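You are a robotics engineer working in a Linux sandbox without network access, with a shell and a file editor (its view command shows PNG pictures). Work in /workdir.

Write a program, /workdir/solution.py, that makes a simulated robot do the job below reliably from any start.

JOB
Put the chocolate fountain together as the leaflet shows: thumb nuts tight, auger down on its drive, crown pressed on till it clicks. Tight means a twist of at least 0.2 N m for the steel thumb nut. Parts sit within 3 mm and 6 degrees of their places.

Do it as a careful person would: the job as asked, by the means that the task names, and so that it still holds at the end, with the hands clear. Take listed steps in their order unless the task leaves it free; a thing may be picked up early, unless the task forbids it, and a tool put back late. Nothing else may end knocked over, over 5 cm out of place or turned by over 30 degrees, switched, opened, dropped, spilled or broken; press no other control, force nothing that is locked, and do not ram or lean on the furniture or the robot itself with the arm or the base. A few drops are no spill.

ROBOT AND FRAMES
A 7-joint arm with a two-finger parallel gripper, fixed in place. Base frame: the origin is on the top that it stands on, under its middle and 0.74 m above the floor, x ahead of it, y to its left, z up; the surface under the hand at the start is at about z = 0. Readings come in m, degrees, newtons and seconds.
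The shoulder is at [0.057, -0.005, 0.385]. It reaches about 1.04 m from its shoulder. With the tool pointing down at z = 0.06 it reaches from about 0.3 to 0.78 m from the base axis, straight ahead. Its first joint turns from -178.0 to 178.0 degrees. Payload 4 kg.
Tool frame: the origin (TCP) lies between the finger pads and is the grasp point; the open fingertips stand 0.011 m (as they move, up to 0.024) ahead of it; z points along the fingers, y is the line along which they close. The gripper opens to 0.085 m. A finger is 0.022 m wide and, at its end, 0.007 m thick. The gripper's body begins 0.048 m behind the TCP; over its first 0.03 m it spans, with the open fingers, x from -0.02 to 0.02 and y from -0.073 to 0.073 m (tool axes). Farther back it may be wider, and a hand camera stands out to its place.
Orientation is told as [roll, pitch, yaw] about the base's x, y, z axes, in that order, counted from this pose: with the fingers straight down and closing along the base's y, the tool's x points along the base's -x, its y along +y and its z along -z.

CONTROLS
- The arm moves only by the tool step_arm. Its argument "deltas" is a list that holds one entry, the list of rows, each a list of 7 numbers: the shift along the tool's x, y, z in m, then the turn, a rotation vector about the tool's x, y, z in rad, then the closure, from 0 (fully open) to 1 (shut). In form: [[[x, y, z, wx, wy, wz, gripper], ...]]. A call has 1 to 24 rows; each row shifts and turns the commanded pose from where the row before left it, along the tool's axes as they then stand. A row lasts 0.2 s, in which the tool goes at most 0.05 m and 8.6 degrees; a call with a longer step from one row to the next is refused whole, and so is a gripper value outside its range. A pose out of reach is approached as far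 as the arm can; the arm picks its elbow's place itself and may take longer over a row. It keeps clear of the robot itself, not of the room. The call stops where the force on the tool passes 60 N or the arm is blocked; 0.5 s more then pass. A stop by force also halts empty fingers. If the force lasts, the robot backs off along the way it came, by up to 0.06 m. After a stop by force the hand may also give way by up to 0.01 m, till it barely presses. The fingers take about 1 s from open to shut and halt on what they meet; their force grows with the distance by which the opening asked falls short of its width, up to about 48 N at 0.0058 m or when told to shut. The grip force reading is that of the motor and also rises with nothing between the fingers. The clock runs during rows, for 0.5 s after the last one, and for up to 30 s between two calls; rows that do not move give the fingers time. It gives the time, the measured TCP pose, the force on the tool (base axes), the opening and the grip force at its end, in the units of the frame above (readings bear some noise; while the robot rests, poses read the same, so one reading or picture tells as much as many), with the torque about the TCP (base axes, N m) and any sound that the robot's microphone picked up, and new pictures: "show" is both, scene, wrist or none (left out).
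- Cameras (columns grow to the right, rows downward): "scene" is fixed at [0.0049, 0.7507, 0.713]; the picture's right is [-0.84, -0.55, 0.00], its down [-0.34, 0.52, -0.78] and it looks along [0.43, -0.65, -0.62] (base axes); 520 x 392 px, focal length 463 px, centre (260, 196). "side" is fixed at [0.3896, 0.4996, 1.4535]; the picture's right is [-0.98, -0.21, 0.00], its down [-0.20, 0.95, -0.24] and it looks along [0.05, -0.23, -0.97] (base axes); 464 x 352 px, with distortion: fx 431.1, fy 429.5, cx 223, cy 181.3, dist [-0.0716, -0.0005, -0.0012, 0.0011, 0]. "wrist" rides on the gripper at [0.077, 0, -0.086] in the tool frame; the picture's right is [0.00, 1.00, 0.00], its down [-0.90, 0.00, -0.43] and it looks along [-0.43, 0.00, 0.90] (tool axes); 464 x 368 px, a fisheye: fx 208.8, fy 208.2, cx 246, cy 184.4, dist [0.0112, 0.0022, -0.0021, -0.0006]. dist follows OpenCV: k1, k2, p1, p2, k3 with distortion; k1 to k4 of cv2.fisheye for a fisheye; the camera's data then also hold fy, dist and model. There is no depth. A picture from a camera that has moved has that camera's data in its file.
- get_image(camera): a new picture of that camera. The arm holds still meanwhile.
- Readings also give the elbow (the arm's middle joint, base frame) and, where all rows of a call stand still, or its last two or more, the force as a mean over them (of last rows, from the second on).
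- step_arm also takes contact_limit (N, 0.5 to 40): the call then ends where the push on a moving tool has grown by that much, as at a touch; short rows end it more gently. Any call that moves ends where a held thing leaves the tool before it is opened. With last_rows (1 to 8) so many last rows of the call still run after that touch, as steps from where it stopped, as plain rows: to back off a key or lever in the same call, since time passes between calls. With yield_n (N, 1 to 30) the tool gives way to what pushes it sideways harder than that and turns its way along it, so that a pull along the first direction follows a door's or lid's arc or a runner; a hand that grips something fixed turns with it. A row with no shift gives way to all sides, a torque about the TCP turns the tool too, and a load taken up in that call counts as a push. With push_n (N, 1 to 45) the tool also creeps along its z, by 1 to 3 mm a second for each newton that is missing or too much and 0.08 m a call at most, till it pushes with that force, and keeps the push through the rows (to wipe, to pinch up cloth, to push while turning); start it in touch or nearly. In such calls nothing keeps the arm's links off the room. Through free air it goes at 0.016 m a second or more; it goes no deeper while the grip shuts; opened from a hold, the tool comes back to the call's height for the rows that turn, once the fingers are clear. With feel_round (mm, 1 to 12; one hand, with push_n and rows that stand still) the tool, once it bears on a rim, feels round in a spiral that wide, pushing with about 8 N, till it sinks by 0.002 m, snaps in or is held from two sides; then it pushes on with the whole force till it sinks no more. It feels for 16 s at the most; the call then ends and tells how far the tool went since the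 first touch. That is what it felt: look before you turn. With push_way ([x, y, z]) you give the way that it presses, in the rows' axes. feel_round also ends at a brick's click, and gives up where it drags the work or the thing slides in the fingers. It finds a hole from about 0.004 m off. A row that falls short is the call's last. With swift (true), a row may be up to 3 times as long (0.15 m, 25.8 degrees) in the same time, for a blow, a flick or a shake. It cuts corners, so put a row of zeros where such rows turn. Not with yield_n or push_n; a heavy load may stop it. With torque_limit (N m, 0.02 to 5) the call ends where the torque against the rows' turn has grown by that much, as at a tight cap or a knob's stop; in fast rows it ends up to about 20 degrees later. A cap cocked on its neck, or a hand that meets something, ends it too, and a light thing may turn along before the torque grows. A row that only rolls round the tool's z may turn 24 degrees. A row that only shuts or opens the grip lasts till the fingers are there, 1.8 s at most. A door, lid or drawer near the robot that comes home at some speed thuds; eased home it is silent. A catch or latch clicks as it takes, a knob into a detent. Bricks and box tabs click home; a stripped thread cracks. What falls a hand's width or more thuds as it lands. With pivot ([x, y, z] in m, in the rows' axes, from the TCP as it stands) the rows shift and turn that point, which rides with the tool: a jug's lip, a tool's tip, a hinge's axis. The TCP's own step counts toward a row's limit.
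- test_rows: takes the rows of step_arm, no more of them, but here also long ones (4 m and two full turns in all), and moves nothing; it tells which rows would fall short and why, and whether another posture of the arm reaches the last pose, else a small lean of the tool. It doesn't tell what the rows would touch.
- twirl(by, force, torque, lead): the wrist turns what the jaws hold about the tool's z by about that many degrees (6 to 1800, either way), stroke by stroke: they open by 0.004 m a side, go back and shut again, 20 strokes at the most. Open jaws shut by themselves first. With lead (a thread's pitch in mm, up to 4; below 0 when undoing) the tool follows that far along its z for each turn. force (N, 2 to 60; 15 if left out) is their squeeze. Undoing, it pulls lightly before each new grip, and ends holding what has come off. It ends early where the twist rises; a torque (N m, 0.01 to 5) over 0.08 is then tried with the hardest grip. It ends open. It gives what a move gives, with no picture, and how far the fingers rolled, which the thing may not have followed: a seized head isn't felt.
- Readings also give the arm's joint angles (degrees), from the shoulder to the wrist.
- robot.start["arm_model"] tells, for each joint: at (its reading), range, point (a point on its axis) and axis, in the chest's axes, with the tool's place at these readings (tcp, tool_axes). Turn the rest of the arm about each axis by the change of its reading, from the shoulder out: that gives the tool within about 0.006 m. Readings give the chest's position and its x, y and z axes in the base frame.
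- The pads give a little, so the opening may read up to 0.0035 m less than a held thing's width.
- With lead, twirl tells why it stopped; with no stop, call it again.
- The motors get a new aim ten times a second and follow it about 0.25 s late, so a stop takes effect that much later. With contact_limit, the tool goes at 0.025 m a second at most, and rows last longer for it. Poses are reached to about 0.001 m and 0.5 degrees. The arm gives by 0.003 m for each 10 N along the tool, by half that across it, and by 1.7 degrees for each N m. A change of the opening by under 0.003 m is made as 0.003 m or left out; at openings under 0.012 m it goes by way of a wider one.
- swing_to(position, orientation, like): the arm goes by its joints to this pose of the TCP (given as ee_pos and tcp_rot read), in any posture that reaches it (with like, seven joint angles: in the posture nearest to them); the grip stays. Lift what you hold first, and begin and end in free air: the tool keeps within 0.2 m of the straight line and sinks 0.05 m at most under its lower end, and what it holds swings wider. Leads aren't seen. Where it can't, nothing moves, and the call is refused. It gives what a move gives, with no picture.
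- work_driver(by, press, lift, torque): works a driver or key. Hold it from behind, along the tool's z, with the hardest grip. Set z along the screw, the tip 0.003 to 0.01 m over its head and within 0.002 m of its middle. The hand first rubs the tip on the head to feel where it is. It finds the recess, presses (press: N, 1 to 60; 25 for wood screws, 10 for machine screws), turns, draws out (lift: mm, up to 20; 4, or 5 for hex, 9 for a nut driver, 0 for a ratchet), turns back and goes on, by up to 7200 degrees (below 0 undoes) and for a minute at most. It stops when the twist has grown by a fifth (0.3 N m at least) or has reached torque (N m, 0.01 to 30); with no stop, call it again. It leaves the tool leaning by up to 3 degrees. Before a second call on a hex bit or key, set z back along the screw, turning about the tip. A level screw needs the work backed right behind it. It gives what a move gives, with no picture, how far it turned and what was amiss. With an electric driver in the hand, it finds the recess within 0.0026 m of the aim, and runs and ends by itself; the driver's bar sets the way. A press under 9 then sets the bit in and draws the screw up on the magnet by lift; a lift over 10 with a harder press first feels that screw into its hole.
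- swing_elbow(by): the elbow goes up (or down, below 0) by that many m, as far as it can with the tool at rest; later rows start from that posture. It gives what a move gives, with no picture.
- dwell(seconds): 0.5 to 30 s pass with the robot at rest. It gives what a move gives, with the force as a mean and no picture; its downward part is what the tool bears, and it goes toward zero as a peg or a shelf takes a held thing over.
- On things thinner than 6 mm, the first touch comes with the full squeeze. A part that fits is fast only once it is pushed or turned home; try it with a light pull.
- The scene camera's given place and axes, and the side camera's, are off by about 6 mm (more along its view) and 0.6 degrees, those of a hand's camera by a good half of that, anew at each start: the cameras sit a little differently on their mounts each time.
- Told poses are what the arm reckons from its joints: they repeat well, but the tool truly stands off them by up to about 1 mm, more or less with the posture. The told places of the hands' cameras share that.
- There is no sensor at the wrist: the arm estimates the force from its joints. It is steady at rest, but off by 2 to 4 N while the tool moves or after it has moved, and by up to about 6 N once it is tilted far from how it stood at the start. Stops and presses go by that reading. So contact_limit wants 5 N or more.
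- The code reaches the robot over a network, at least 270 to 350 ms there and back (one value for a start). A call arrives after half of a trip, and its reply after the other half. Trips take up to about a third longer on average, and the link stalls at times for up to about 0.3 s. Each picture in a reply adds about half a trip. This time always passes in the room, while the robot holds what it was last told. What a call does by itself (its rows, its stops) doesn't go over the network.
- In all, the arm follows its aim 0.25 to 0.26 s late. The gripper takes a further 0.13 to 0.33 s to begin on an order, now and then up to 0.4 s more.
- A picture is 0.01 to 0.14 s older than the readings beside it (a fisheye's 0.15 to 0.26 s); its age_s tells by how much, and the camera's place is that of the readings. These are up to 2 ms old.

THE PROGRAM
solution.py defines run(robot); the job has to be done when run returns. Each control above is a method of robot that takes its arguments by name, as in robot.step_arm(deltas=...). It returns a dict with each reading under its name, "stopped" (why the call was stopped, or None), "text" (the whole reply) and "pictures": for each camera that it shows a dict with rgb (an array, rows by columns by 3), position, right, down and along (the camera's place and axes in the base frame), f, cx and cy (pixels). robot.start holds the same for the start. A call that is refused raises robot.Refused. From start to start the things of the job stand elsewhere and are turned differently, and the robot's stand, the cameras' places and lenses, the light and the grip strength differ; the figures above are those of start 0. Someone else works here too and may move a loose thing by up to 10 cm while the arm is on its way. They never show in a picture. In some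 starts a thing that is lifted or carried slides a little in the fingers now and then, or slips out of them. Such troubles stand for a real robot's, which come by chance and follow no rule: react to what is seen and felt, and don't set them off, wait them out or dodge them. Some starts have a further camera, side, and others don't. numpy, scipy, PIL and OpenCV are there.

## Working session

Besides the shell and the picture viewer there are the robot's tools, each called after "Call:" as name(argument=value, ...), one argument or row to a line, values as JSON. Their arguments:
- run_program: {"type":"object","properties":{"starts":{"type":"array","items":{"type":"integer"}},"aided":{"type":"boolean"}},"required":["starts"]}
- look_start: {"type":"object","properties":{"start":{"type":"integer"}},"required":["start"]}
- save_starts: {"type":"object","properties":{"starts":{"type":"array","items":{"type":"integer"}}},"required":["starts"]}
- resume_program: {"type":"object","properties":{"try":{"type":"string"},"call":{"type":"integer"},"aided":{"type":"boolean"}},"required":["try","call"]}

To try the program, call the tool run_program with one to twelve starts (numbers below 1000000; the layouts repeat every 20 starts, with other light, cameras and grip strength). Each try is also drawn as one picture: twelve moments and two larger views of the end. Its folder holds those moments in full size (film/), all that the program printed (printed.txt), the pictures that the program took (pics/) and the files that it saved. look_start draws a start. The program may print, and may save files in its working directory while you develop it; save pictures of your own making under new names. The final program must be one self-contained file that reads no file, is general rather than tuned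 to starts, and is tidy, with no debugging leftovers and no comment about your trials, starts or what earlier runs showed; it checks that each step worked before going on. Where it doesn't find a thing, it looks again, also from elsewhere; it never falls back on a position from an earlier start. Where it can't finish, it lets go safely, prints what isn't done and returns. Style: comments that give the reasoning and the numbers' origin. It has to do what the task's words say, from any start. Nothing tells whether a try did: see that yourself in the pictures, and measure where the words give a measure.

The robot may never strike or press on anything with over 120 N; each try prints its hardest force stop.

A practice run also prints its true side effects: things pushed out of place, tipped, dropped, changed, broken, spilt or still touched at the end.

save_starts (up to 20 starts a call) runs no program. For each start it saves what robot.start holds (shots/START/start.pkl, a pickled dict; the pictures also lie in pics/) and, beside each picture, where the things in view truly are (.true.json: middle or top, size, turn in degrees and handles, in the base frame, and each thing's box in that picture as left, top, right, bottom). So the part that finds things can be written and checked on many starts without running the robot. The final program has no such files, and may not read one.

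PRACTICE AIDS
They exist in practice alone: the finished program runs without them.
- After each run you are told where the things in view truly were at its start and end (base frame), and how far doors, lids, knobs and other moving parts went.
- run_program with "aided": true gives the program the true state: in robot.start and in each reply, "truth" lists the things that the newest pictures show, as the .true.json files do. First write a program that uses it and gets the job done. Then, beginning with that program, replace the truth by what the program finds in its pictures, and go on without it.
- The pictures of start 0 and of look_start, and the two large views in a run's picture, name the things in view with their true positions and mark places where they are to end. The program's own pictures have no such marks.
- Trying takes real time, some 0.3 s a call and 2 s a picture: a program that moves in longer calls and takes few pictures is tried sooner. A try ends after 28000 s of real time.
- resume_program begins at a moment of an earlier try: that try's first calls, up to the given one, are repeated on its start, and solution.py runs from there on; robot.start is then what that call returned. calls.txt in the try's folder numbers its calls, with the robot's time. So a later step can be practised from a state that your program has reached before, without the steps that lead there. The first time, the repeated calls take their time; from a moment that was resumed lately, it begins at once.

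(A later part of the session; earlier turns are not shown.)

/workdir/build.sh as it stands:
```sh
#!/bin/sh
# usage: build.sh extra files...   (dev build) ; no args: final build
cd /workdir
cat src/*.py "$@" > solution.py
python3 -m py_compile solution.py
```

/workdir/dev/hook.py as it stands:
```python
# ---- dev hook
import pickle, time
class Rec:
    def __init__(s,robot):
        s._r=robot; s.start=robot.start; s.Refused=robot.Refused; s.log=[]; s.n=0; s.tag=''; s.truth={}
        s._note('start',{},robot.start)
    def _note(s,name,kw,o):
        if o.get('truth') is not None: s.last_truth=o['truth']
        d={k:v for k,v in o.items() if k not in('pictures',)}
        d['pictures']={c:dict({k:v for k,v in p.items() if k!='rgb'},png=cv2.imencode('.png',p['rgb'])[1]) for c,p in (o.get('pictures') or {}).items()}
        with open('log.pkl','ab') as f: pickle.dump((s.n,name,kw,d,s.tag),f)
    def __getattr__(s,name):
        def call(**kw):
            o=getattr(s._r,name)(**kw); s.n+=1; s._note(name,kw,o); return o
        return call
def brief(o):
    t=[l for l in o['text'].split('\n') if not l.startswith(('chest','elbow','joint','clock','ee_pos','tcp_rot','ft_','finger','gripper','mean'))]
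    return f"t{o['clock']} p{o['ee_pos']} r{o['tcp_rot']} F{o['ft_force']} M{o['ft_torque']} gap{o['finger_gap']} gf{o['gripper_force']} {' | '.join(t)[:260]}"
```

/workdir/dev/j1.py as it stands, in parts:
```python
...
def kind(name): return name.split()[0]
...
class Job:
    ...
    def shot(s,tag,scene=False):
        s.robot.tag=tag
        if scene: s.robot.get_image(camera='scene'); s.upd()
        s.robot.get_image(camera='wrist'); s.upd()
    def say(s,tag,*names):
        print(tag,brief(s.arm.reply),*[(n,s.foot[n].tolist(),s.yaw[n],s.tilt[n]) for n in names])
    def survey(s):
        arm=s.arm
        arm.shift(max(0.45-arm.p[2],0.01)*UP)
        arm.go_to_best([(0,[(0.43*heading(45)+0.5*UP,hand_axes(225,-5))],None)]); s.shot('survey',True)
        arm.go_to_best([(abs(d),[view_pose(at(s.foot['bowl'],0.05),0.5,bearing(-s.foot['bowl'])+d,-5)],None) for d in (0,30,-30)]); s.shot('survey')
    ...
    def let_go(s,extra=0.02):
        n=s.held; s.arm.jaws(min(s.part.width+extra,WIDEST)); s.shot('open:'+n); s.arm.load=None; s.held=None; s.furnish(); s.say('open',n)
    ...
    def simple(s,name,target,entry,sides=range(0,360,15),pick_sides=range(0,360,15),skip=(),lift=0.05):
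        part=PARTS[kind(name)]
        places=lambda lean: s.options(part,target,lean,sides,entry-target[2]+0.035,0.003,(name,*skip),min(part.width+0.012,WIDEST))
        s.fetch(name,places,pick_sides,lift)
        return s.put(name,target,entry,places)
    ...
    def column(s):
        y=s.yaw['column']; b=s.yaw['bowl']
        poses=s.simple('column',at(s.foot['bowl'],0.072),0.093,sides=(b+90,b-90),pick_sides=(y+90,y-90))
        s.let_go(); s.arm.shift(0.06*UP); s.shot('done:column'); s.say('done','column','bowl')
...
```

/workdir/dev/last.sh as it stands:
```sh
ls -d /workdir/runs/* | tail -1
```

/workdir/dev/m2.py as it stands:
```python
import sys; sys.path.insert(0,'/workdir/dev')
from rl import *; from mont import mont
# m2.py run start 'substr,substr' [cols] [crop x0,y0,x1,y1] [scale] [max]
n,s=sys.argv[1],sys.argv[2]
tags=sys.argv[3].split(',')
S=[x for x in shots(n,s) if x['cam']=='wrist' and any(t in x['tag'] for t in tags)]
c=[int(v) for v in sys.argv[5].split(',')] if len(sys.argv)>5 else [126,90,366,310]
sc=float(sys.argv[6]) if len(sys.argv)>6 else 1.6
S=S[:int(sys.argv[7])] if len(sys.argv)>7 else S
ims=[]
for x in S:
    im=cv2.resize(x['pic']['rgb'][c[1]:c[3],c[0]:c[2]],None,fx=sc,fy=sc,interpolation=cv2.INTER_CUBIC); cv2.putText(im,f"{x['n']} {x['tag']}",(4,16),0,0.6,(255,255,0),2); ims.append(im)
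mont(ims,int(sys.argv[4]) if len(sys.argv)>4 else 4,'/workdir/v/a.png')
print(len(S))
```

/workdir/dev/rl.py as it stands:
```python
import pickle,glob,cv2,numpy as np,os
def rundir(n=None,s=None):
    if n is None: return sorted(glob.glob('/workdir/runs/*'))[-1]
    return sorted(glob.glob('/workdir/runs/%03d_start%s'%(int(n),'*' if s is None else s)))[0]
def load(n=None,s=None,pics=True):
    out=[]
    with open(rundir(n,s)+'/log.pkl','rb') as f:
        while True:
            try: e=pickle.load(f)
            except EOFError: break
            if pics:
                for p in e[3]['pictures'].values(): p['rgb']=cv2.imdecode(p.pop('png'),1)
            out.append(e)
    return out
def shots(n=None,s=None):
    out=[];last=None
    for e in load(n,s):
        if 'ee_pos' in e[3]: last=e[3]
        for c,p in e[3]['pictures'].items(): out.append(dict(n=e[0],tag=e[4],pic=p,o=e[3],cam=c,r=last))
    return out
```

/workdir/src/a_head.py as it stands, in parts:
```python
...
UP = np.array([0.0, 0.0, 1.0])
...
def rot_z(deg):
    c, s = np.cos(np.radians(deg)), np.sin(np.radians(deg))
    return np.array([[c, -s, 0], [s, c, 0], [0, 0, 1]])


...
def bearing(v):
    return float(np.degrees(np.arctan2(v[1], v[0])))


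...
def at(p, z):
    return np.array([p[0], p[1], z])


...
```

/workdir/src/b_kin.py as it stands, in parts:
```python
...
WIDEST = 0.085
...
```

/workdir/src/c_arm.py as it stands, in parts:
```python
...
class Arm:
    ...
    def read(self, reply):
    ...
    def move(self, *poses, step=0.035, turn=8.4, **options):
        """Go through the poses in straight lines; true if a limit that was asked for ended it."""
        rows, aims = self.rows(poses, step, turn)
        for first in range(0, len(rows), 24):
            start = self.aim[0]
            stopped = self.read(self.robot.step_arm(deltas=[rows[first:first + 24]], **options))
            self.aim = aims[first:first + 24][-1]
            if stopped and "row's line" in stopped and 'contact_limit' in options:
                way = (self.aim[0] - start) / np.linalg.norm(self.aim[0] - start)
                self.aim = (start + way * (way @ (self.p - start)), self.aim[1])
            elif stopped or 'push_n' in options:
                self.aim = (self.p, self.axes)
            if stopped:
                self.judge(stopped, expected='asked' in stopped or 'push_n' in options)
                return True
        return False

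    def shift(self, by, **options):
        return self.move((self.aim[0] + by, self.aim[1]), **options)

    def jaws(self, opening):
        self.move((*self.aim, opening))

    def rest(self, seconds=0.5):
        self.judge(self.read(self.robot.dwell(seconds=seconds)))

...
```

Call:
resume_program(
  try="012_start20",
  call=58,
  aided=true,
)

```text
start 20: the program crashed; ended at 72 s after 15 calls; force stops 1, the hardest at 60 N; side effects: cf seal is still touched; picture: runs/013_start20/film.png
truly, at the start (base frame, m): chocolate fountain base middle [0.485, -0.026, 0.047], turned 127.0 degrees; shaft seal middle [0.368, 0.204, 0.024], turned 108.0 degrees; fountain column middle [0.168, 0.185, 0.105], turned 108.0 degrees; fountain auger middle [0.129, 0.304, 0.104], turned 108.0 degrees; large fountain tier middle [0.731, -0.268, 0.025], turned 133.0 degrees; spacer sleeve middle [0.282, 0.178, 0.032], turned 108.0 degrees; middle fountain tier middle [0.727, -0.112, 0.025], turned 133.0 degrees; spacer sleeve middle [0.254, 0.261, 0.032], turned 108.0 degrees; small fountain tier middle [0.856, -0.172, 0.025], turned 133.0 degrees; fountain crown middle [0.226, 0.345, 0.034], turned 108.0 degrees; steel thumb nut middle [0.342, 0.28, 0.028], turned 108.0 degrees; steel thumb nut middle [0.317, 0.356, 0.028], turned 108.0 degrees; fountain parts board middle [0.244, 0.258, 0.01], turned 108.0 degrees
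truly, at the end (base frame, m): chocolate fountain base middle [0.485, -0.026, 0.047], turned 127.0 degrees; shaft seal middle [0.486, -0.025, 0.065], turned 90.0 degrees; fountain column middle [0.168, 0.185, 0.105], turned 108.0 degrees; fountain auger middle [0.129, 0.304, 0.104], turned 108.0 degrees; large fountain tier middle [0.731, -0.268, 0.025], turned 133.0 degrees; spacer sleeve middle [0.282, 0.178, 0.032], turned 108.0 degrees; middle fountain tier middle [0.727, -0.112, 0.025], turned 133.0 degrees; spacer sleeve middle [0.254, 0.261, 0.032], turned 108.0 degrees; small fountain tier middle [0.856, -0.172, 0.025], turned 133.0 degrees; fountain crown middle [0.226, 0.345, 0.034], turned 108.0 degrees; steel thumb nut middle [0.342, 0.28, 0.028], turned 108.0 degrees; steel thumb nut middle [0.317, 0.356, 0.028], turned 108.0 degrees; fountain tray middle [0.746, -0.185, 0.006], turned 133.0 degrees; fountain leaflet middle [0.361, -0.331, 0.133], turned 152.0 degrees; fountain parts board middle [0.244, 0.258, 0.01], turned 108.0 degrees
0 [0.487, -0.0283, 0.089] [0.3, 1.1, 12.7] 0.0259 [0.486, -0.026, 0.064] 2 []
1 [0.4871, -0.0283, 0.0885] [-1.1, 1.0, 14.6] 0.0259 [0.486, -0.026, 0.063] 2 []
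2 [0.4871, -0.0287, 0.0869] [-2.4, 0.6, 14.4] 0.0259 [0.486, -0.026, 0.062] 2 []
3 [0.4872, -0.0282, 0.0854] [-1.9, 0.2, 15.6] 0.0259 [0.486, -0.026, 0.06] 2 []
4 [0.4872, -0.0282, 0.0852] [-1.8, 1.8, 13.2] 0.0259 [0.486, -0.026, 0.06] 1 []
5 [0.4875, -0.0284, 0.0851] [-4.1, 0.1, 22.2] 0.0257 [0.486, -0.026, 0.06] 1 []
Traceback (most recent call last):
  File "solution.py", line 580, in run
    arm.shift(-0.0015*UP); j.shot('push'); print(i,arm.p.tolist(),arm.force.tolist(),arm.gap,j.foot['seal'].tolist(),j.tilt['seal'],[l for l in arm.reply['text'].split('\n') if 'sound' in l or 'click' in l])
    ~~~~~~~~~^^^^^^^^^^^^
  File "solution.py", line 323, in shift
    return self.move((self.aim[0] + by, self.aim[1]), **options)
           ~~~~~~~~~^^^^^^^^^^^^^^^^^^^^^^^^^^^^^^^^^^^^^^^^^^^^
  File "solution.py", line 318, in move
    self.judge(stopped, expected='asked' in stopped or 'push_n' in options)
    ~~~~~~~~~~^^^^^^^^^^^^^^^^^^^^^^^^^^^^^^^^^^^^^^^^^^^^^^^^^^^^^^^^^^^^^
  File "solution.py", line 279, in judge
    raise Trouble(stopped)
<run_path>.Trouble: stopped in row 1: the force on the tool passed its limit at 60 N (the readings are from after the stop); the commanded pose is now the measured one
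```

```bash
cd /workdir && cat $(sh dev/last.sh)/printed.txt
```

```text
0 [0.487, -0.0283, 0.089] [0.3, 1.1, 12.7] 0.0259 [0.486, -0.026, 0.064] 2 []
1 [0.4871, -0.0283, 0.0885] [-1.1, 1.0, 14.6] 0.0259 [0.486, -0.026, 0.063] 2 []
2 [0.4871, -0.0287, 0.0869] [-2.4, 0.6, 14.4] 0.0259 [0.486, -0.026, 0.062] 2 []
3 [0.4872, -0.0282, 0.0854] [-1.9, 0.2, 15.6] 0.0259 [0.486, -0.026, 0.06] 2 []
4 [0.4872, -0.0282, 0.0852] [-1.8, 1.8, 13.2] 0.0259 [0.486, -0.026, 0.06] 1 []
5 [0.4875, -0.0284, 0.0851] [-4.1, 0.1, 22.2] 0.0257 [0.486, -0.026, 0.06] 1 []
Traceback (most recent call last):
  File "solution.py", line 580, in run
    arm.shift(-0.0015*UP); j.shot('push'); print(i,arm.p.tolist(),arm.force.tolist(),arm.gap,j.foot['seal'].tolist(),j.tilt['seal'],[l for l in arm.reply['text'].split('\n') if 'sound' in l or 'click' in l])
    ~~~~~~~~~^^^^^^^^^^^^
  File "solution.py", line 323, in shift
    return self.move((self.aim[0] + by, self.aim[1]), **options)
           ~~~~~~~~~^^^^^^^^^^^^^^^^^^^^^^^^^^^^^^^^^^^^^^^^^^^^
  File "solution.py", line 318, in move
    self.judge(stopped, expected='asked' in stopped or 'push_n' in options)
    ~~~~~~~~~~^^^^^^^^^^^^^^^^^^^^^^^^^^^^^^^^^^^^^^^^^^^^^^^^^^^^^^^^^^^^^
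  File "solution.py", line 279, in judge
    raise Trouble(stopped)
<run_path>.Trouble: stopped in row 1: the force on the tool passed its limit at 60 N (the readings are from after the stop); the commanded pose is now the measured one
```

```bash
cd /workdir && python3 - <<'E'
import sys; sys.path.insert(0,'/workdir/dev')
from rl import *
L=load(13,20,pics=False)
for e in L[-7:]:
    if e[1]=='step_arm': print(e[2], e[3]['text'].replace('\n',' | ')[:330], e[3]['stopped'])
E
python3 dev/m2.py 13 20 push 3 166,130,326,290 2.5
```

```text
{'deltas': [[[-0.0002, 0.0, 0.0015, 0.0, 0.0, 0.0, 0.7529]]]} clock: 67.1 | ee_pos: [0.4872, -0.0282, 0.0854] | tcp_rot: [0.1, 7.9, -59.9] | ft_force: [-1.9, 0.2, 15.6] | ft_torque: [0.19, 0.09, 0.05] | finger_gap: 0.0259 | gripper_force: 23.5 | joint angles: [-8.4, 47.2, 0.2, 105.5, -11.8, 32.8, 138.8] | elbow: [0.3641, -0.0499, 0.6711] | joints allow a turn about the tool's z of: [360.0, None
{'deltas': [[[-0.0002, 0.0, 0.0015, 0.0, 0.0, 0.0, 0.7529]]]} clock: 68.6 | ee_pos: [0.4872, -0.0282, 0.0852] | tcp_rot: [0.0, 7.8, -59.9] | ft_force: [-1.8, 1.8, 13.2] | ft_torque: [0.31, -0.08, 0.01] | finger_gap: 0.0259 | gripper_force: 23.5 | joint angles: [-8.2, 47.2, 0.3, 105.5, -11.7, 32.8, 138.6] | elbow: [0.3651, -0.0489, 0.6709] | joints allow a turn about the tool's z of: [360.0 None
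{'deltas': [[[-0.0002, 0.0, 0.0015, 0.0, 0.0, 0.0, 0.7529]]]} clock: 70.1 | ee_pos: [0.4875, -0.0284, 0.0851] | tcp_rot: [0.0, 7.7, -60.0] | ft_force: [-4.1, 0.1, 22.2] | ft_torque: [-0.26, 0.17, 0.04] | finger_gap: 0.0257 | gripper_force: 23.5 | joint angles: [-8.1, 47.2, 0.3, 105.5, -11.7, 32.7, 138.5] | elbow: [0.3651, -0.0489, 0.6709] | joints allow a turn about the tool's z of: [360.0 None
{'deltas': [[[-0.0002, 0.0, 0.0015, 0.0, 0.0, 0.0, 0.7529]]]} clock: 72.0 | ee_pos: [0.4878, -0.0291, 0.0852] | tcp_rot: [0.0, 7.5, -60.1] | ft_force: [0.8, 1.1, 0.5] | ft_torque: [-0.07, 0.15, -0.02] | finger_gap: 0.0251 | gripper_force: 20.5 | joint angles: [-8.1, 47.1, 0.3, 105.5, -11.5, 32.6, 138.2] | elbow: [0.3651, -0.0489, 0.6709] | joints allow a turn about the tool's z of: [360.0, stopped in row 1: the force on the tool passed its limit at 60 N (the readings are from after the stop); the commanded pose is now the measured one
6
```

View /workdir/v/a.png

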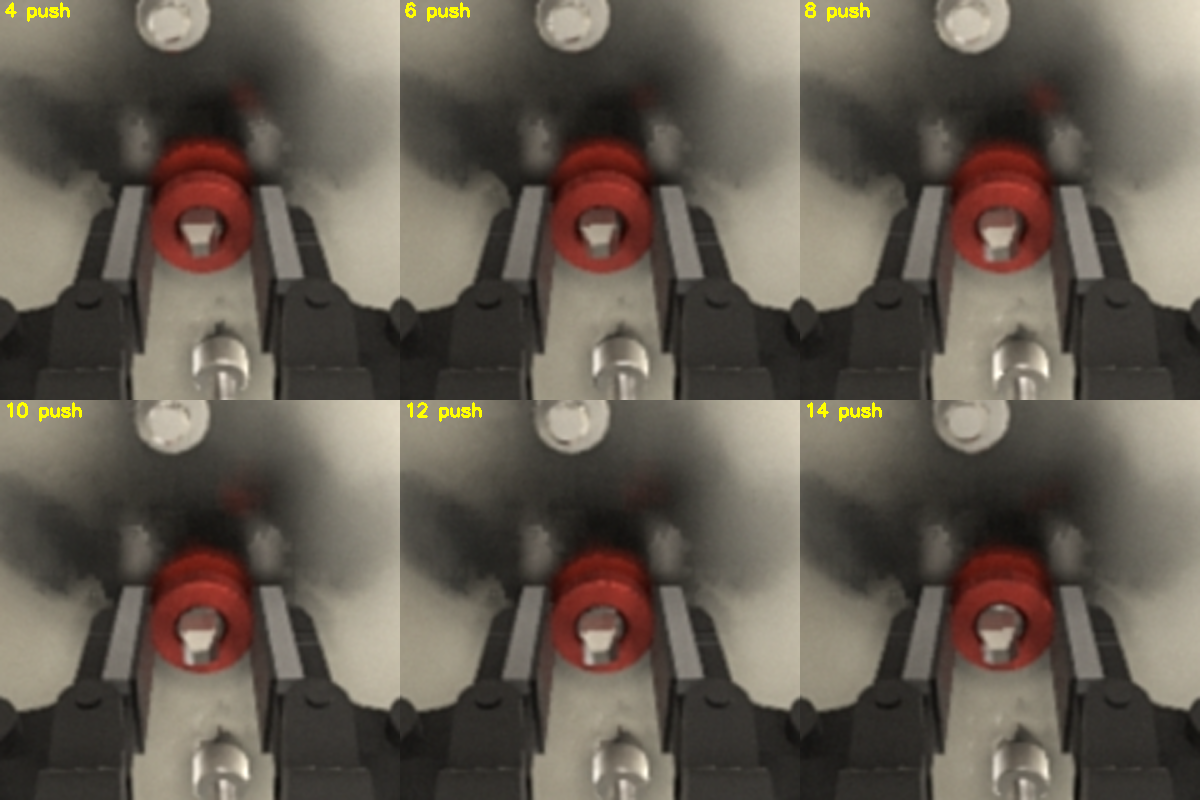

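```bash
cd /workdir
cat > dev/r.py <<'E'
def run(robot):
    robot=Rec(robot); j=Job(robot); arm=j.arm; arm.opening=0.018; j.shot('x',True)
    n=[k for k in j.foot if kind(k)=='nut' and j.foot[k][2]>0.05][0]
    stud=at(j.foot[n],0)
    def rep(t):
        j.shot('turn'); print(t,round(bearing(arm.axes[:,1]),1),arm.force.tolist(),arm.torque.tolist(),arm.gap,j.foot[n].tolist(),j.yaw[n],j.foot['bowl'].tolist(),j.yaw['bowl'],[l for l in arm.reply['text'].split('\n')[12:] if 'chest' not in l])
    arm.rest(); rep('start')
    arm.jaws(0.036); rep('open'); arm.jaws(0.018); rep('shut')
    for i in range(14):
        p,a=arm.aim; R=rot_z(-1.5 if i<8 else -4)
        arm.move((stud+R@(p-stud),R@a)); rep(i)
        if i in(2,5): arm.jaws(0.036); rep('open'); arm.jaws(0.018); rep('shut')
    arm.jaws(0.036); rep('open')
E
./build.sh dev/hook.py dev/j1.py dev/r.py
```

```text
(no output)
```

Call:
resume_program(
  try="011_start20",
  call=158,
  aided=true,
)

```text
start 20: the program ran to its end; ended at 375 s after 46 calls; force stops 0; side effects: none; picture: runs/014_start20/film.png
truly, at the start (base frame, m): chocolate fountain base middle [0.485, -0.026, 0.047], turned 127.0 degrees; shaft seal middle [0.368, 0.204, 0.024], turned 108.0 degrees; fountain column middle [0.168, 0.185, 0.105], turned 108.0 degrees; fountain auger middle [0.129, 0.304, 0.104], turned 108.0 degrees; large fountain tier middle [0.731, -0.268, 0.025], turned 133.0 degrees; spacer sleeve middle [0.282, 0.178, 0.032], turned 108.0 degrees; middle fountain tier middle [0.727, -0.112, 0.025], turned 133.0 degrees; spacer sleeve middle [0.254, 0.261, 0.032], turned 108.0 degrees; small fountain tier middle [0.856, -0.172, 0.025], turned 133.0 degrees; fountain crown middle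 [0.226, 0.345, 0.034], turned 108.0 degrees; steel thumb nut middle [0.342, 0.28, 0.028], turned 108.0 degrees; steel thumb nut middle [0.317, 0.356, 0.028], turned 108.0 degrees; fountain parts board middle [0.244, 0.258, 0.01], turned 108.0 degrees
truly, at the end (base frame, m): chocolate fountain base middle [0.485, -0.026, 0.047], turned 127.0 degrees; fountain column middle [0.484, -0.026, 0.157], turned 127.0 degrees; fountain auger middle [0.129, 0.304, 0.104], turned 108.0 degrees; large fountain tier middle [0.731, -0.268, 0.025], turned 133.0 degrees; spacer sleeve middle [0.282, 0.178, 0.032], turned 108.0 degrees; middle fountain tier middle [0.727, -0.112, 0.025], turned 133.0 degrees; spacer sleeve middle [0.254, 0.261, 0.032], turned 108.0 degrees; small fountain tier middle [0.856, -0.172, 0.025], turned 133.0 degrees; fountain crown middle [0.226, 0.345, 0.034], turned 108.0 degrees; steel thumb nut middle [0.453, 0.016, 0.083], turned -134.0 degrees; steel thumb nut middle [0.317, 0.356, 0.028], turned 108.0 degrees; fountain parts board middle [0.244, 0.258, 0.01], turned 108.0 degrees; fountain leaflet middle [0.361, -0.331, 0.133], turned 152.0 degrees; fountain tray middle [0.746, -0.185, 0.006], turned 133.0 degrees
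start 74.8 [1.7, -1.6, -0.9] [0.23, -0.32, 0.23] 0.0248 [0.453, 0.016, 0.076] -128.0 [0.485, -0.026, 0.0] 127.0 []
open 74.8 [-1.4, -1.7, -0.9] [0.57, -0.25, 0.07] 0.0359 [0.453, 0.016, 0.076] -128.0 [0.485, -0.026, 0.0] 127.0 []
shut 74.8 [-2.4, -2.1, -0.4] [0.45, -0.26, -0.21] 0.0248 [0.453, 0.016, 0.076] -128.0 [0.485, -0.026, 0.0] 127.0 []
0 74.0 [-2.1, -1.5, 0.3] [0.38, -0.28, 0.49] 0.0248 [0.453, 0.016, 0.076] -128.0 [0.485, -0.026, 0.0] 127.0 []
1 72.7 [-2.5, -2.1, -1.2] [0.4, -0.49, 0.65] 0.0251 [0.453, 0.016, 0.076] -129.0 [0.485, -0.026, 0.0] 127.0 []
2 71.1 [-0.9, -2.9, -0.1] [0.6, -0.04, 0.48] 0.0251 [0.453, 0.016, 0.076] -129.0 [0.485, -0.026, 0.0] 127.0 []
open 70.2 [-1.1, -0.5, -0.1] [0.55, -0.18, 0.09] 0.0359 [0.453, 0.016, 0.076] -129.0 [0.485, -0.026, 0.0] 127.0 []
shut 70.5 [-0.9, -0.6, 0.0] [0.48, -0.09, 0.09] 0.0251 [0.453, 0.016, 0.076] -129.0 [0.485, -0.026, 0.0] 127.0 []
3 69.9 [-2.0, -1.3, -1.0] [0.46, -0.37, 0.67] 0.0251 [0.453, 0.016, 0.076] -130.0 [0.485, -0.026, 0.0] 127.0 []
4 68.4 [0.4, -1.4, -0.7] [0.31, -0.23, 0.63] 0.0257 [0.453, 0.016, 0.076] -130.0 [0.485, -0.026, 0.0] 127.0 []
5 67.0 [-1.0, -2.5, 0.0] [0.29, -0.16, 0.56] 0.0257 [0.453, 0.016, 0.076] -131.0 [0.485, -0.026, 0.0] 127.0 []
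open 65.8 [-1.7, -0.9, -0.5] [0.33, -0.26, -0.03] 0.0365 [0.453, 0.016, 0.076] -131.0 [0.485, -0.026, 0.0] 127.0 []
shut 66.1 [-2.0, -1.5, -0.6] [0.34, -0.25, 0.12] 0.0257 [0.453, 0.016, 0.076] -131.0 [0.485, -0.026, 0.0] 127.0 []
6 65.2 [-2.6, -2.1, 0.3] [0.31, -0.27, 0.58] 0.0257 [0.453, 0.016, 0.076] -132.0 [0.485, -0.026, 0.0] 127.0 []
7 63.7 [-0.8, -1.1, 0.1] [0.25, -0.39, 0.48] 0.0259 [0.453, 0.016, 0.076] -132.0 [0.485, -0.026, 0.0] 127.0 []
8 59.6 [2.1, 0.8, 0.5] [0.35, -0.3, 0.4] 0.0265 [0.453, 0.016, 0.076] -133.0 [0.485, -0.026, 0.0] 127.0 []
9 55.7 [-0.5, 1.9, -0.2] [0.4, -0.22, 0.46] 0.0265 [0.453, 0.016, 0.076] -133.0 [0.485, -0.026, 0.0] 127.0 []
10 51.7 [-0.7, 2.0, -0.7] [0.49, -0.34, 0.51] 0.0267 [0.453, 0.016, 0.076] -133.0 [0.485, -0.026, 0.0] 127.0 []
11 47.5 [0.0, 1.0, -0.3] [0.63, -0.38, 0.32] 0.0267 [0.453, 0.016, 0.076] -134.0 [0.485, -0.026, 0.0] 127.0 []
12 43.2 [-1.7, 2.4, -0.3] [0.26, -0.51, 0.28] 0.0267 [0.453, 0.016, 0.076] -134.0 [0.485, -0.026, 0.0] 127.0 []
13 38.9 [0.4, 4.2, -1.3] [0.22, -0.27, 0.2] 0.0267 [0.453, 0.016, 0.076] -134.0 [0.485, -0.026, 0.0] 127.0 []
open 38.7 [-2.4, -0.2, -1.5] [0.17, -0.22, -0.11] 0.0365 [0.453, 0.016, 0.076] -134.0 [0.485, -0.026, 0.0] 127.0 []
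```

```bash
cd /workdir; head -12 $(sh dev/last.sh)/printed.txt
```

```text
start 74.8 [1.7, -1.6, -0.9] [0.23, -0.32, 0.23] 0.0248 [0.453, 0.016, 0.076] -128.0 [0.485, -0.026, 0.0] 127.0 []
open 74.8 [-1.4, -1.7, -0.9] [0.57, -0.25, 0.07] 0.0359 [0.453, 0.016, 0.076] -128.0 [0.485, -0.026, 0.0] 127.0 []
shut 74.8 [-2.4, -2.1, -0.4] [0.45, -0.26, -0.21] 0.0248 [0.453, 0.016, 0.076] -128.0 [0.485, -0.026, 0.0] 127.0 []
0 74.0 [-2.1, -1.5, 0.3] [0.38, -0.28, 0.49] 0.0248 [0.453, 0.016, 0.076] -128.0 [0.485, -0.026, 0.0] 127.0 []
1 72.7 [-2.5, -2.1, -1.2] [0.4, -0.49, 0.65] 0.0251 [0.453, 0.016, 0.076] -129.0 [0.485, -0.026, 0.0] 127.0 []
2 71.1 [-0.9, -2.9, -0.1] [0.6, -0.04, 0.48] 0.0251 [0.453, 0.016, 0.076] -129.0 [0.485, -0.026, 0.0] 127.0 []
open 70.2 [-1.1, -0.5, -0.1] [0.55, -0.18, 0.09] 0.0359 [0.453, 0.016, 0.076] -129.0 [0.485, -0.026, 0.0] 127.0 []
shut 70.5 [-0.9, -0.6, 0.0] [0.48, -0.09, 0.09] 0.0251 [0.453, 0.016, 0.076] -129.0 [0.485, -0.026, 0.0] 127.0 []
3 69.9 [-2.0, -1.3, -1.0] [0.46, -0.37, 0.67] 0.0251 [0.453, 0.016, 0.076] -130.0 [0.485, -0.026, 0.0] 127.0 []
4 68.4 [0.4, -1.4, -0.7] [0.31, -0.23, 0.63] 0.0257 [0.453, 0.016, 0.076] -130.0 [0.485, -0.026, 0.0] 127.0 []
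5 67.0 [-1.0, -2.5, 0.0] [0.29, -0.16, 0.56] 0.0257 [0.453, 0.016, 0.076] -131.0 [0.485, -0.026, 0.0] 127.0 []
open 65.8 [-1.7, -0.9, -0.5] [0.33, -0.26, -0.03] 0.0365 [0.453, 0.016, 0.076] -131.0 [0.485, -0.026, 0.0] 127.0 []
```

```bash
cd /workdir
cat > dev/r.py <<'E'
def extra(arm): return [l for l in arm.reply['text'].split('\n')[12:] if 'chest' not in l]
def run(robot):
    robot=Rec(robot); j=Job(robot); arm=j.arm
    j.survey()
    def press(n,**kw):
        c=round(float(1-arm.opening/WIDEST),4)
        r=arm.read(robot.step_arm(deltas=[[[0,0,0,0,0,0,c]]*3],push_n=n,push_way=(arm.axes.T@-UP).tolist(),**kw)); arm.aim=(arm.p,arm.axes); return r
    B=lambda z: at(j.foot['bowl'],z)
    def finish(n,back=0):
        j.let_go(); 
        if back: arm.shift(-back*arm.axes[:,2])
        arm.shift(0.04*UP); j.shot('done:'+n); j.say('done',n,'bowl')
    j.simple('seal',B(0.06),0.083,skip=('bowl',)); arm.jaws(0.016)
    for k in range(2):
        press(26); j.shot('press:seal'); j.say('press','seal')
    finish('seal')
    j.column()
    j.simple('auger',B(0.07),0.242,lift=0.04,skip=('column',))
    for k in range(12):
        p,a=arm.aim; R=rot_z(-9); c=B(0)
        if k==0: p=p-0.003*UP
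        arm.move((c+R@(p-c),R@a)); j.shot('spin:auger'); j.say('spin','auger')
    arm.shift(-0.015*UP,step=0.002,contact_limit=6); j.shot('spin:auger'); j.say('low','auger')
    finish('auger')
    z=0.098
    for n in ('large','sleeve 1','middle','sleeve 2','small'):
        j.simple(n,B(z),0.242-(0.022 if kind(n)!='sleeve' else 0)+0.025,lift=0.07)
        arm.shift(-0.008*UP,step=0.002,contact_limit=6); j.shot('low:'+n); j.say('low',n)
        finish(n,0.03)
        z=j.foot[n][2]+(0.042 if kind(n)!='sleeve' else 0.023-0.02)
    j.simple('crown',B(0.232),0.27,skip=('column','auger'))
    for f in (10,20,30,40):
        press(f); j.shot('press:crown'); j.say('press','crown')
    finish('crown')
E
./build.sh dev/hook.py dev/j1.py dev/r.py
```

```text
(no output)
```

Call:
run_program(
  starts=[20,22],
  aided=true,
)

```text
start 20: the program ran to its end; ended at 381 s after 263 calls; force stops 0; side effects: none; picture: runs/015_start20/film.png
truly, at the start (base frame, m): chocolate fountain base middle [0.485, -0.026, 0.047], turned 127.0 degrees; shaft seal middle [0.368, 0.204, 0.024], turned 108.0 degrees; fountain column middle [0.168, 0.185, 0.105], turned 108.0 degrees; fountain auger middle [0.129, 0.304, 0.104], turned 108.0 degrees; large fountain tier middle [0.731, -0.268, 0.025], turned 133.0 degrees; spacer sleeve middle [0.282, 0.178, 0.032], turned 108.0 degrees; middle fountain tier middle [0.727, -0.112, 0.025], turned 133.0 degrees; spacer sleeve middle [0.254, 0.261, 0.032], turned 108.0 degrees; small fountain tier middle [0.856, -0.172, 0.025], turned 133.0 degrees; fountain crown middle [0.226, 0.345, 0.034], turned 108.0 degrees; steel thumb nut middle [0.342, 0.28, 0.028], turned 108.0 degrees; steel thumb nut middle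 [0.317, 0.356, 0.028], turned 108.0 degrees; fountain parts board middle [0.244, 0.258, 0.01], turned 108.0 degrees
truly, at the end (base frame, m): chocolate fountain base middle [0.485, -0.026, 0.047], turned 127.0 degrees; shaft seal middle [0.486, -0.026, 0.064], turned 79.0 degrees; fountain column middle [0.485, -0.026, 0.157], turned 127.0 degrees; fountain auger middle [0.485, -0.026, 0.168], turned 29.0 degrees; large fountain tier middle [0.485, -0.026, 0.121], turned 117.0 degrees; spacer sleeve middle [0.485, -0.026, 0.154], turned 109.0 degrees; middle fountain tier middle [0.485, -0.026, 0.164], turned 103.0 degrees; spacer sleeve middle [0.485, -0.025, 0.197], turned 48.0 degrees; small fountain tier middle [0.485, -0.025, 0.207], turned -167.0 degrees; fountain crown middle [0.485, -0.026, 0.246], turned -9.0 degrees; steel thumb nut middle [0.342, 0.28, 0.028], turned 108.0 degrees; steel thumb nut middle [0.317, 0.356, 0.028], turned 108.0 degrees; fountain leaflet middle [0.361, -0.331, 0.133], turned 152.0 degrees; fountain tray middle [0.746, -0.185, 0.006], turned 133.0 degrees
 0.21, 0.43] gap0.064 gf0.0  ('small', [0.485, -0.026, 0.186], -167.0, 0)
done t336.7 p[0.4847, -0.0531, 0.2968] r[0.0, 41.8, -90.0] F[1.2, -0.4, -1.0] M[0.1, 0.11, 0.18] gap0.064 gf0.0  ('small', [0.485, -0.026, 0.186], -167.0, 0) ('bowl', [0.485, -0.026, 0.0], 127.0, 0)
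plan crown 110 75 0 0.0327 place (315, 0, 0.024308634906532088)
grip t353.1 p[0.2257, 0.345, 0.0518] r[-0.1, -0.1, -105.0] F[0.2, 0.7, 0.0] M[0.05, 0.04, -0.01] gap0.0543 gf23.4  ('crown', [0.226, 0.345, 0.02], 108.0, 0)
held t354.5 p[0.2264, 0.3449, 0.1023] r[-0.1, 0.0, -105.1] F[0.0, 0.7, -0.4] M[-0.01, 0.05, 0.01] gap0.0543 gf22.6  ('crown', [0.226, 0.345, 0.07], 109.0, 0)
over t360.4 p[0.4854, -0.0259, 0.3371] r[-0.1, 0.1, 134.8] F[-1.0, 1.5, -0.3] M[-0.11, -0.06, 0.04] gap0.0543 gf23.3  ('crown', [0.485, -0.026, 0.305], -11.0, 0)
near t362.2 p[0.4853, -0.0259, 0.3081] r[0.0, 0.0, 134.8] F[-0.7, -0.1, 0.1] M[0.21, -0.16, -0.08] gap0.0543 gf23.2  ('crown', [0.485, -0.025, 0.276], -11.0, 0) ('bowl', [0.485, -0.026, 0.0], 127.0, 0)
in False t365.3 p[0.4849, -0.026, 0.2923] r[0.0, 0.0, 134.8] F[-1.2, 0.7, -0.7] M[0.06, -0.22, 0.04] gap0.0543 gf23.3  ('crown', [0.485, -0.025, 0.26], -11.0, 0)
down True t368.6 p[0.4854, -0.026, 0.2651] r[-0.1, 0.1, 134.8] F[0.7, 0.2, 0.7] M[-0.05, 0.09, 0.1] gap0.0543 gf23.2 stopped in row 9: the force on the tool changed by as much as was asked; the commanded pose now lies on the row's line, as far along as the tool got ('crown', [0.485, -0.025, 0.233], -11.0, 0)
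press t370.5 p[0.4859, -0.0258, 0.2649] r[-0.2, 0.3, 134.8] F[-0.5, 0.6, 9.6] M[0.03, 0.13, 0.1] gap0.0543 gf23.1  ('crown', [0.486, -0.025, 0.233], -11.0, 0)
press t372.4 p[0.4864, -0.0259, 0.2626] r[-0.5, 0.4, 134.8] F[-1.4, 1.1, 15.0] M[0.2, 0.07, -0.03] gap0.054 gf22.6  ('crown', [0.486, -0.026, 0.231], -10.0, 2)
press t374.4 p[0.4869, -0.0259, 0.2508] r[-0.5, 0.4, 134.8] F[-1.7, 0.9, 15.9] M[0.09, -0.11, -0.05] gap0.0537 gf22.6 heard: snap ('crown', [0.486, -0.025, 0.232], -9.0, 1)
press t376.3 p[0.4868, -0.0263, 0.2344] r[-0.2, 0.4, 134.8] F[-1.9, 0.7, 16.6] M[-0.03, -0.01, 0.12] gap0.0529 gf19.2  ('crown', [0.486, -0.025, 0.232], -9.0, 0)
open t378.8 p[0.4866, -0.0262, 0.2344] r[-0.2, 0.4, 134.8] F[-0.2, 1.0, -0.7] M[0.07, -0.15, 0.11] gap0.0775 gf0.0  ('crown', [0.485, -0.026, 0.232], -9.0, 0)
done t380.5 p[0.4847, -0.0263, 0.2645] r[0.1, 0.1, 134.8] F[-0.5, 0.9, -1.1] M[0.16, 0.02, -0.01] gap0.0775 gf0.1  ('crown', [0.485, -0.026, 0.232], -9.0, 0) ('bowl', [0.485, -0.026, 0.0], 127.0, 0)

start 22: the program crashed; ended at 84 s after 59 calls; force stops 0; side effects: none; picture: runs/015_start22/film.png
truly, at the start (base frame, m): chocolate fountain base middle [0.379, 0.115, 0.047], turned 46.0 degrees; shaft seal middle [0.289, 0.346, 0.024], turned 131.0 degrees; fountain column middle [0.112, 0.253, 0.105], turned 131.0 degrees; fountain auger middle [0.03, 0.348, 0.104], turned 131.0 degrees; large fountain tier middle [0.658, -0.189, 0.025], turned 142.0 degrees; spacer sleeve middle [0.22, 0.289, 0.032], turned 131.0 degrees; middle fountain tier middle [0.628, -0.036, 0.025], turned 142.0 degrees; spacer sleeve middle [0.162, 0.356, 0.032], turned 131.0 degrees; small fountain tier middle [0.766, -0.074, 0.025], turned 142.0 degrees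; fountain crown middle [0.105, 0.423, 0.034], turned 131.0 degrees; steel thumb nut middle [0.237, 0.407, 0.028], turned 131.0 degrees; steel thumb nut middle [0.185, 0.468, 0.028], turned 131.0 degrees
truly, at the end (base frame, m): chocolate fountain base middle [0.379, 0.115, 0.047], turned 46.0 degrees; shaft seal middle [0.379, 0.115, 0.064], turned 86.0 degrees; fountain column middle [0.38, 0.115, 0.157], turned 46.0 degrees; fountain auger middle [0.03, 0.348, 0.104], turned 131.0 degrees; large fountain tier middle [0.658, -0.189, 0.025], turned 142.0 degrees; spacer sleeve middle [0.22, 0.289, 0.032], turned 131.0 degrees; middle fountain tier middle [0.628, -0.036, 0.025], turned 142.0 degrees; spacer sleeve middle [0.162, 0.356, 0.032], turned 131.0 degrees; small fountain tier middle [0.766, -0.074, 0.025], turned 142.0 degrees; fountain crown middle [0.105, 0.423, 0.034], turned 131.0 degrees; steel thumb nut middle [0.237, 0.407, 0.028], turned 131.0 degrees; steel thumb nut middle [0.185, 0.468, 0.028], turned 131.0 degrees; fountain parts board middle [0.155, 0.349, 0.01], turned 131.0 degrees
long as the tool got ('column', [0.38, 0.115, 0.072], 46.0, 0)
open t72.7 p[0.3809, 0.1137, 0.2318] r[-0.1, -15.0, 136.2] F[0.5, -1.1, 0.0] M[0.11, 0.17, 0.17] gap0.0585 gf0.0  ('column', [0.38, 0.115, 0.072], 46.0, 0)
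done t74.4 p[0.3802, 0.1137, 0.2923] r[-0.2, -14.8, 136.3] F[2.2, -0.8, -2.9] M[0.18, 0.5, -0.13] gap0.0585 gf0.1  ('column', [0.38, 0.115, 0.072], 46.0, 0) ('bowl', [0.379, 0.115, 0.0], 46.0, 0)
plan auger 79 30 10 0.1189 place (270, 10, 0.17227361468979085)
Traceback (most recent call last):
  File "solution.py", line 344, in swing
    stopped = self.read(self.robot.swing_to(
                        ~~~~~~~~~~~~~~~~~~~^
  File "solution.py", line 421, in call
    o=getattr(s._r,name)(**kw); s.n+=1; s._note(name,kw,o); return o
Refused: it found no way there; nothing moved

During handling of the above exception, another exception occurred:

Traceback (most recent call last):
  File "solution.py", line 594, in run
    j.simple('auger',B(0.07),0.242,lift=0.04,skip=('column',))
    ~~~~~~~~^^^^^^^^^^^^^^^^^^^^^^^^^^^^^^^^^^^^^^^^^^^^^^^^^^
  File "solution.py", line 540, in simple
    s.fetch(name,places,pick_sides,lift)
    ~~~~~~~^^^^^^^^^^^^^^^^^^^^^^^^^^^^^
  File "solution.py", line 514, in fetch
    arm.jaws(opening); arm.travel(poses[0],qs[0]); s.shot('pre:'+name)
                       ~~~~~~~~~~^^^^^^^^^^^^^^^^
  File "solution.py", line 377, in travel
    self.swing(ends[b], (pose[0] + b * UP, pose[1]))
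    ~~~~~~~~~~^^^^^^^^^^^^^^^^^^^^^^^^^^^^^^^^^^^^^^
  File "solution.py", line 353, in swing
    self.swing(q, pose)
    ~~~~~~~~~~^^^^^^^^^
  File "solution.py", line 353, in swing
    self.swing(q, pose)
    ~~~~~~~~~~^^^^^^^^^
  File "solution.py", line 353, in swing
    self.swing(q, pose)
    ~~~~~~~~~~^^^^^^^^^
  File "solution.py", line 348, in swing
    raise Trouble(f'no way there: {refusal}')
<run_path>.Trouble: no way there: it found no way there; nothing moved
```

```bash
cd /workdir; sed -e 's/stopped in row \([0-9]*\): the force on the tool changed.*as far along as the tool got/CONTACT\1/' -e 's/ r\[[^]]*\]//' -e 's/ M\[[^]]*\]//' -e "s/('bowl.*//" runs/015_start20/printed.txt | grep -v -e '^held' -e '^over' -e '^done' -e column -e crown| cut -c1-210
```

```text
plan seal 69 150 -8 0.0392 place (120, -8, 0.06337111587167926)
grip t20.3 p[0.3701, 0.2028, 0.0469] F[0.8, 1.0, -0.2] gap0.0259 gf17.6  ('seal', [0.368, 0.204, 0.02], 108.0, 0)
near t28.7 p[0.4863, -0.0288, 0.1159] F[-1.1, 0.4, -0.2] gap0.0259 gf17.2  ('seal', [0.485, -0.026, 0.089], 78.0, 0) 
in True t32.2 p[0.4868, -0.0287, 0.101] F[2.6, 0.4, -5.5] gap0.0259 gf17.3 CONTACT10 ('seal', [0.486, -0.026, 0.074], 78.0, 0)
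press t35.5 p[0.487, -0.0284, 0.0922] F[-1.4, 0.1, 9.9] gap0.0259 gf38.3  ('seal', [0.486, -0.026, 0.064], 79.0, 4)
press t37.5 p[0.4871, -0.0283, 0.087] F[-4.8, 1.9, 19.8] gap0.0259 gf38.3  ('seal', [0.486, -0.026, 0.06], 79.0, 1)
open t40.0 p[0.4871, -0.0283, 0.0867] F[-0.6, 1.6, -0.3] gap0.0467 gf0.0  ('seal', [0.486, -0.026, 0.06], 79.0, 0)
plan auger 82 105 0 0.109 place (30, 0, 0.17337988878322394)
grip t89.1 p[0.1288, 0.3033, 0.2102] F[-0.1, 0.7, -0.8] gap0.0119 gf30.3  ('auger', [0.129, 0.304, 0.004], 108.0, 0)
near t98.3 p[0.485, -0.0262, 0.4542] F[-0.3, 0.5, -1.3] gap0.0119 gf30.4  ('auger', [0.485, -0.026, 0.248], 34.0, 0) 
in False t101.2 p[0.4854, -0.0262, 0.4381] F[0.0, 1.3, -0.7] gap0.0119 gf30.2  ('auger', [0.485, -0.026, 0.232], 34.0, 0)
down True t112.2 p[0.4855, -0.026, 0.274] F[-0.9, 1.3, 0.2] gap0.0119 gf30.0 CONTACT18 ('auger', [0.486, -0.026, 0.068], 34.0, 0)
spin t114.0 p[0.4853, -0.0261, 0.2739] F[-1.6, 2.0, 4.6] gap0.0119 gf30.3  ('auger', [0.485, -0.026, 0.068], 29.0, 0)
spin t115.7 p[0.4857, -0.026, 0.2738] F[-1.1, 0.6, 4.7] gap0.0116 gf30.0  ('auger', [0.486, -0.026, 0.068], 29.0, 0)
spin t117.4 p[0.4853, -0.0259, 0.2736] F[-0.2, 0.6, 4.4] gap0.0119 gf30.5  ('auger', [0.485, -0.026, 0.068], 29.0, 0)
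spin t119.1 p[0.4853, -0.026, 0.2735] F[-1.1, 0.2, 2.8] gap0.0119 gf30.7  ('auger', [0.485, -0.026, 0.068], 29.0, 0)
spin t120.9 p[0.4853, -0.026, 0.2735] F[-1.1, 1.0, 1.9] gap0.0116 gf30.0  ('auger', [0.485, -0.026, 0.068], 29.0, 0)
spin t122.7 p[0.4855, -0.026, 0.2734] F[-1.5, 1.3, 2.5] gap0.0119 gf30.2  ('auger', [0.485, -0.026, 0.068], 29.0, 0)
spin t124.4 p[0.4852, -0.0261, 0.2733] F[-1.0, 0.0, 1.9] gap0.0119 gf31.1  ('auger', [0.485, -0.026, 0.068], 29.0, 0)
spin t126.1 p[0.4853, -0.0261, 0.2732] F[-0.7, 0.1, 2.9] gap0.0116 gf30.5  ('auger', [0.485, -0.026, 0.068], 29.0, 0)
spin t127.8 p[0.4855, -0.0262, 0.2732] F[-2.0, 0.7, 2.9] gap0.0116 gf30.5  ('auger', [0.485, -0.026, 0.068], 29.0, 0)
spin t129.4 p[0.4854, -0.0262, 0.2731] F[-1.4, 0.9, 3.1] gap0.0119 gf30.6  ('auger', [0.485, -0.026, 0.068], 29.0, 0)
spin t131.1 p[0.4851, -0.0263, 0.273] F[0.3, 0.8, 3.0] gap0.0119 gf30.2  ('auger', [0.485, -0.026, 0.068], 29.0, 0)
spin t132.8 p[0.4856, -0.0265, 0.2729] F[-2.0, 0.3, 4.6] gap0.0116 gf30.5  ('auger', [0.485, -0.026, 0.068], 29.0, 0)
low t134.9 p[0.4856, -0.0266, 0.2729] F[-1.5, 0.3, 0.6] gap0.0116 gf30.2 CONTACT3 ('auger', [0.485, -0.026, 0.068], 29.0, 0)
open t136.8 p[0.4856, -0.0266, 0.2728] F[-1.3, 0.1, 0.2] gap0.0316 gf0.0  ('auger', [0.485, -0.026, 0.068], 29.0, 0)
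plan large 120 270 -58 0.0111 place (255, -58, 0.008490294200813757)
grip t151.0 p[0.7308, -0.2583, 0.0492] F[-2.7, -0.4, -1.5] gap0.0448 gf39.6  ('large', [0.731, -0.268, 0.004], 133.0, 0)
near t159.3 p[0.4871, -0.0171, 0.2962] F[-1.6, -0.5, -1.9] gap0.0448 gf39.3  ('large', [0.484, -0.027, 0.251], 117.0, 0) 
in False t162.3 p[0.4874, -0.0164, 0.2806] F[-2.2, -1.3, -2.0] gap0.0448 gf39.2  ('large', [0.485, -0.026, 0.235], 117.0, 0)
down True t171.8 p[0.4874, -0.017, 0.1456] F[-2.0, -0.6, -0.1] gap0.0448 gf38.3 CONTACT12 ('large', [0.485, -0.027, 0.1], 117.0, 0)
low t173.8 p[0.4875, -0.017, 0.1456] F[-2.2, -0.9, 0.0] gap0.0448 gf39.2 CONTACT3 ('large', [0.485, -0.027, 0.1], 117.0, 0)
open t175.7 p[0.4875, -0.017, 0.1456] F[-2.3, -0.7, -0.4] gap0.0645 gf0.1  ('large', [0.485, -0.027, 0.1], 117.0, 0)
plan sleeve 1 95 270 -56 0.0088 place (270, -56, 0.009374863253452805)
grip t190.2 p[0.2817, 0.1875, 0.0449] F[-2.0, -0.3, -1.2] gap0.0459 gf39.1  ('sleeve 1', [0.282, 0.178, 0.02], 108.0, 0)
near t197.9 p[0.4853, -0.017, 0.2967] F[-3.0, -1.8, -0.1] gap0.0459 gf39.1  ('sleeve 1', [0.485, -0.027, 0.272], 109.0, 0) 
in False t201.0 p[0.4847, -0.0173, 0.2814] F[-1.7, -1.9, -1.5] gap0.0459 gf38.4  ('sleeve 1', [0.485, -0.027, 0.257], 109.0, 0)
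down True t209.6 p[0.485, -0.017, 0.1668] F[-2.6, -1.4, 1.0] gap0.0459 gf39.0 CONTACT7 ('sleeve 1', [0.485, -0.027, 0.142], 109.0, 0)
low t211.6 p[0.4851, -0.0168, 0.1668] F[-2.7, -1.5, 0.9] gap0.0459 gf39.1 CONTACT3 ('sleeve 1', [0.485, -0.027, 0.142], 109.0, 0)
open t213.7 p[0.4851, -0.0169, 0.1668] F[-2.5, -1.8, 0.2] gap0.0656 gf0.0  ('sleeve 1', [0.485, -0.027, 0.142], 109.0, 0)
plan middle 69 285 -54 0.0504 place (255, -54, 0.008243241468986116)
grip t228.2 p[0.7251, -0.1032, 0.0505] F[-4.3, -1.7, -0.1] gap0.0451 gf34.7  ('middle', [0.727, -0.112, 0.004], 133.0, 0)
near t237.5 p[0.4872, -0.0168, 0.2975] F[-1.6, -0.3, -1.0] gap0.0451 gf34.2  ('middle', [0.485, -0.026, 0.251], 103.0, 0) 
in False t240.6 p[0.4875, -0.0174, 0.2818] F[-1.6, 0.0, -2.1] gap0.0451 gf33.9  ('middle', [0.485, -0.027, 0.235], 103.0, 0)
down True t248.0 p[0.4875, -0.0175, 0.1896] F[-0.8, 0.8, 0.0] gap0.0451 gf34.2 CONTACT1 ('middle', [0.485, -0.027, 0.143], 103.0, 0)
low t250.1 p[0.4875, -0.0175, 0.1896] F[-1.1, 0.6, -0.6] gap0.0451 gf34.4 CONTACT4 ('middle', [0.485, -0.027, 0.143], 103.0, 0)
open t252.0 p[0.4875, -0.0175, 0.1896] F[-0.9, 0.6, -1.0] gap0.0645 gf0.0  ('middle', [0.485, -0.027, 0.143], 103.0, 0)
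plan sleeve 2 114 135 -56 0.0157 place (75, -56, 0.009178910916604908)
grip t276.0 p[0.2604, 0.2548, 0.0444] F[1.7, 0.7, -0.4] gap0.0451 gf39.0  ('sleeve 2', [0.254, 0.261, 0.02], 108.0, 0)
near t285.7 p[0.4829, -0.0347, 0.2968] F[1.3, -0.3, -1.3] gap0.0451 gf38.6  ('sleeve 2', [0.486, -0.026, 0.273], 48.0, 0) 
in False t288.6 p[0.4823, -0.0348, 0.281] F[0.3, -1.8, -0.7] gap0.0451 gf38.6  ('sleeve 2', [0.485, -0.026, 0.257], 48.0, 0)
down True t294.0 p[0.4825, -0.0351, 0.2095] F[0.0, -3.1, 0.1] gap0.0451 gf38.4 CONTACT20 ('sleeve 2', [0.485, -0.026, 0.185], 48.0, 0)
low t296.1 p[0.4825, -0.0351, 0.2095] F[-0.4, -2.9, 0.5] gap0.0451 gf38.0 CONTACT4 ('sleeve 2', [0.485, -0.026, 0.185], 48.0, 0)
open t298.1 p[0.4825, -0.035, 0.2094] F[-0.4, -2.7, -0.2] gap0.0659 gf0.0  ('sleeve 2', [0.485, -0.026, 0.185], 48.0, 0)
plan small 81 30 -42 0.1151 place (90, -42, 0.008516391424421465)
grip t313.6 p[0.8496, -0.1756, 0.0525] F[-0.9, -2.4, -1.5] gap0.0448 gf39.1  ('small', [0.856, -0.172, 0.004], 133.0, 0)
near t322.4 p[0.485, -0.0336, 0.2992] F[0.9, -1.0, -1.4] gap0.0448 gf38.8  ('small', [0.485, -0.026, 0.25], -167.0, 0) 
in False t325.3 p[0.4844, -0.0333, 0.2836] F[0.7, -0.5, -0.7] gap0.0448 gf39.2  ('small', [0.486, -0.026, 0.235], -167.0, 0)
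down True t329.7 p[0.4854, -0.033, 0.2348] F[0.7, -0.3, -0.4] gap0.0448 gf39.0 CONTACT14 ('small', [0.485, -0.026, 0.186], -167.0, 0)
low t331.8 p[0.4854, -0.0331, 0.2348] F[0.8, -0.2, 0.1] gap0.0448 gf39.3 CONTACT4 ('small', [0.486, -0.026, 0.186], -167.0, 0)
open t333.9 p[0.4854, -0.0331, 0.2348] F[1.2, 0.1, -0.2] gap0.064 gf0.0  ('small', [0.485, -0.026, 0.186], -167.0, 0)
```

```bash
cd /workdir && python3 dev/m2.py 15 20 pre:large,at:large,held:large,over:large,near:large,in:large,low:large,done:large,"pre:sleeve 1","at:sleeve 1","over:sleeve 1","near:sleeve 1",pre:small,at:small,over:small,near:small 4 86,30,406,310 1.25
```

```text
16
```

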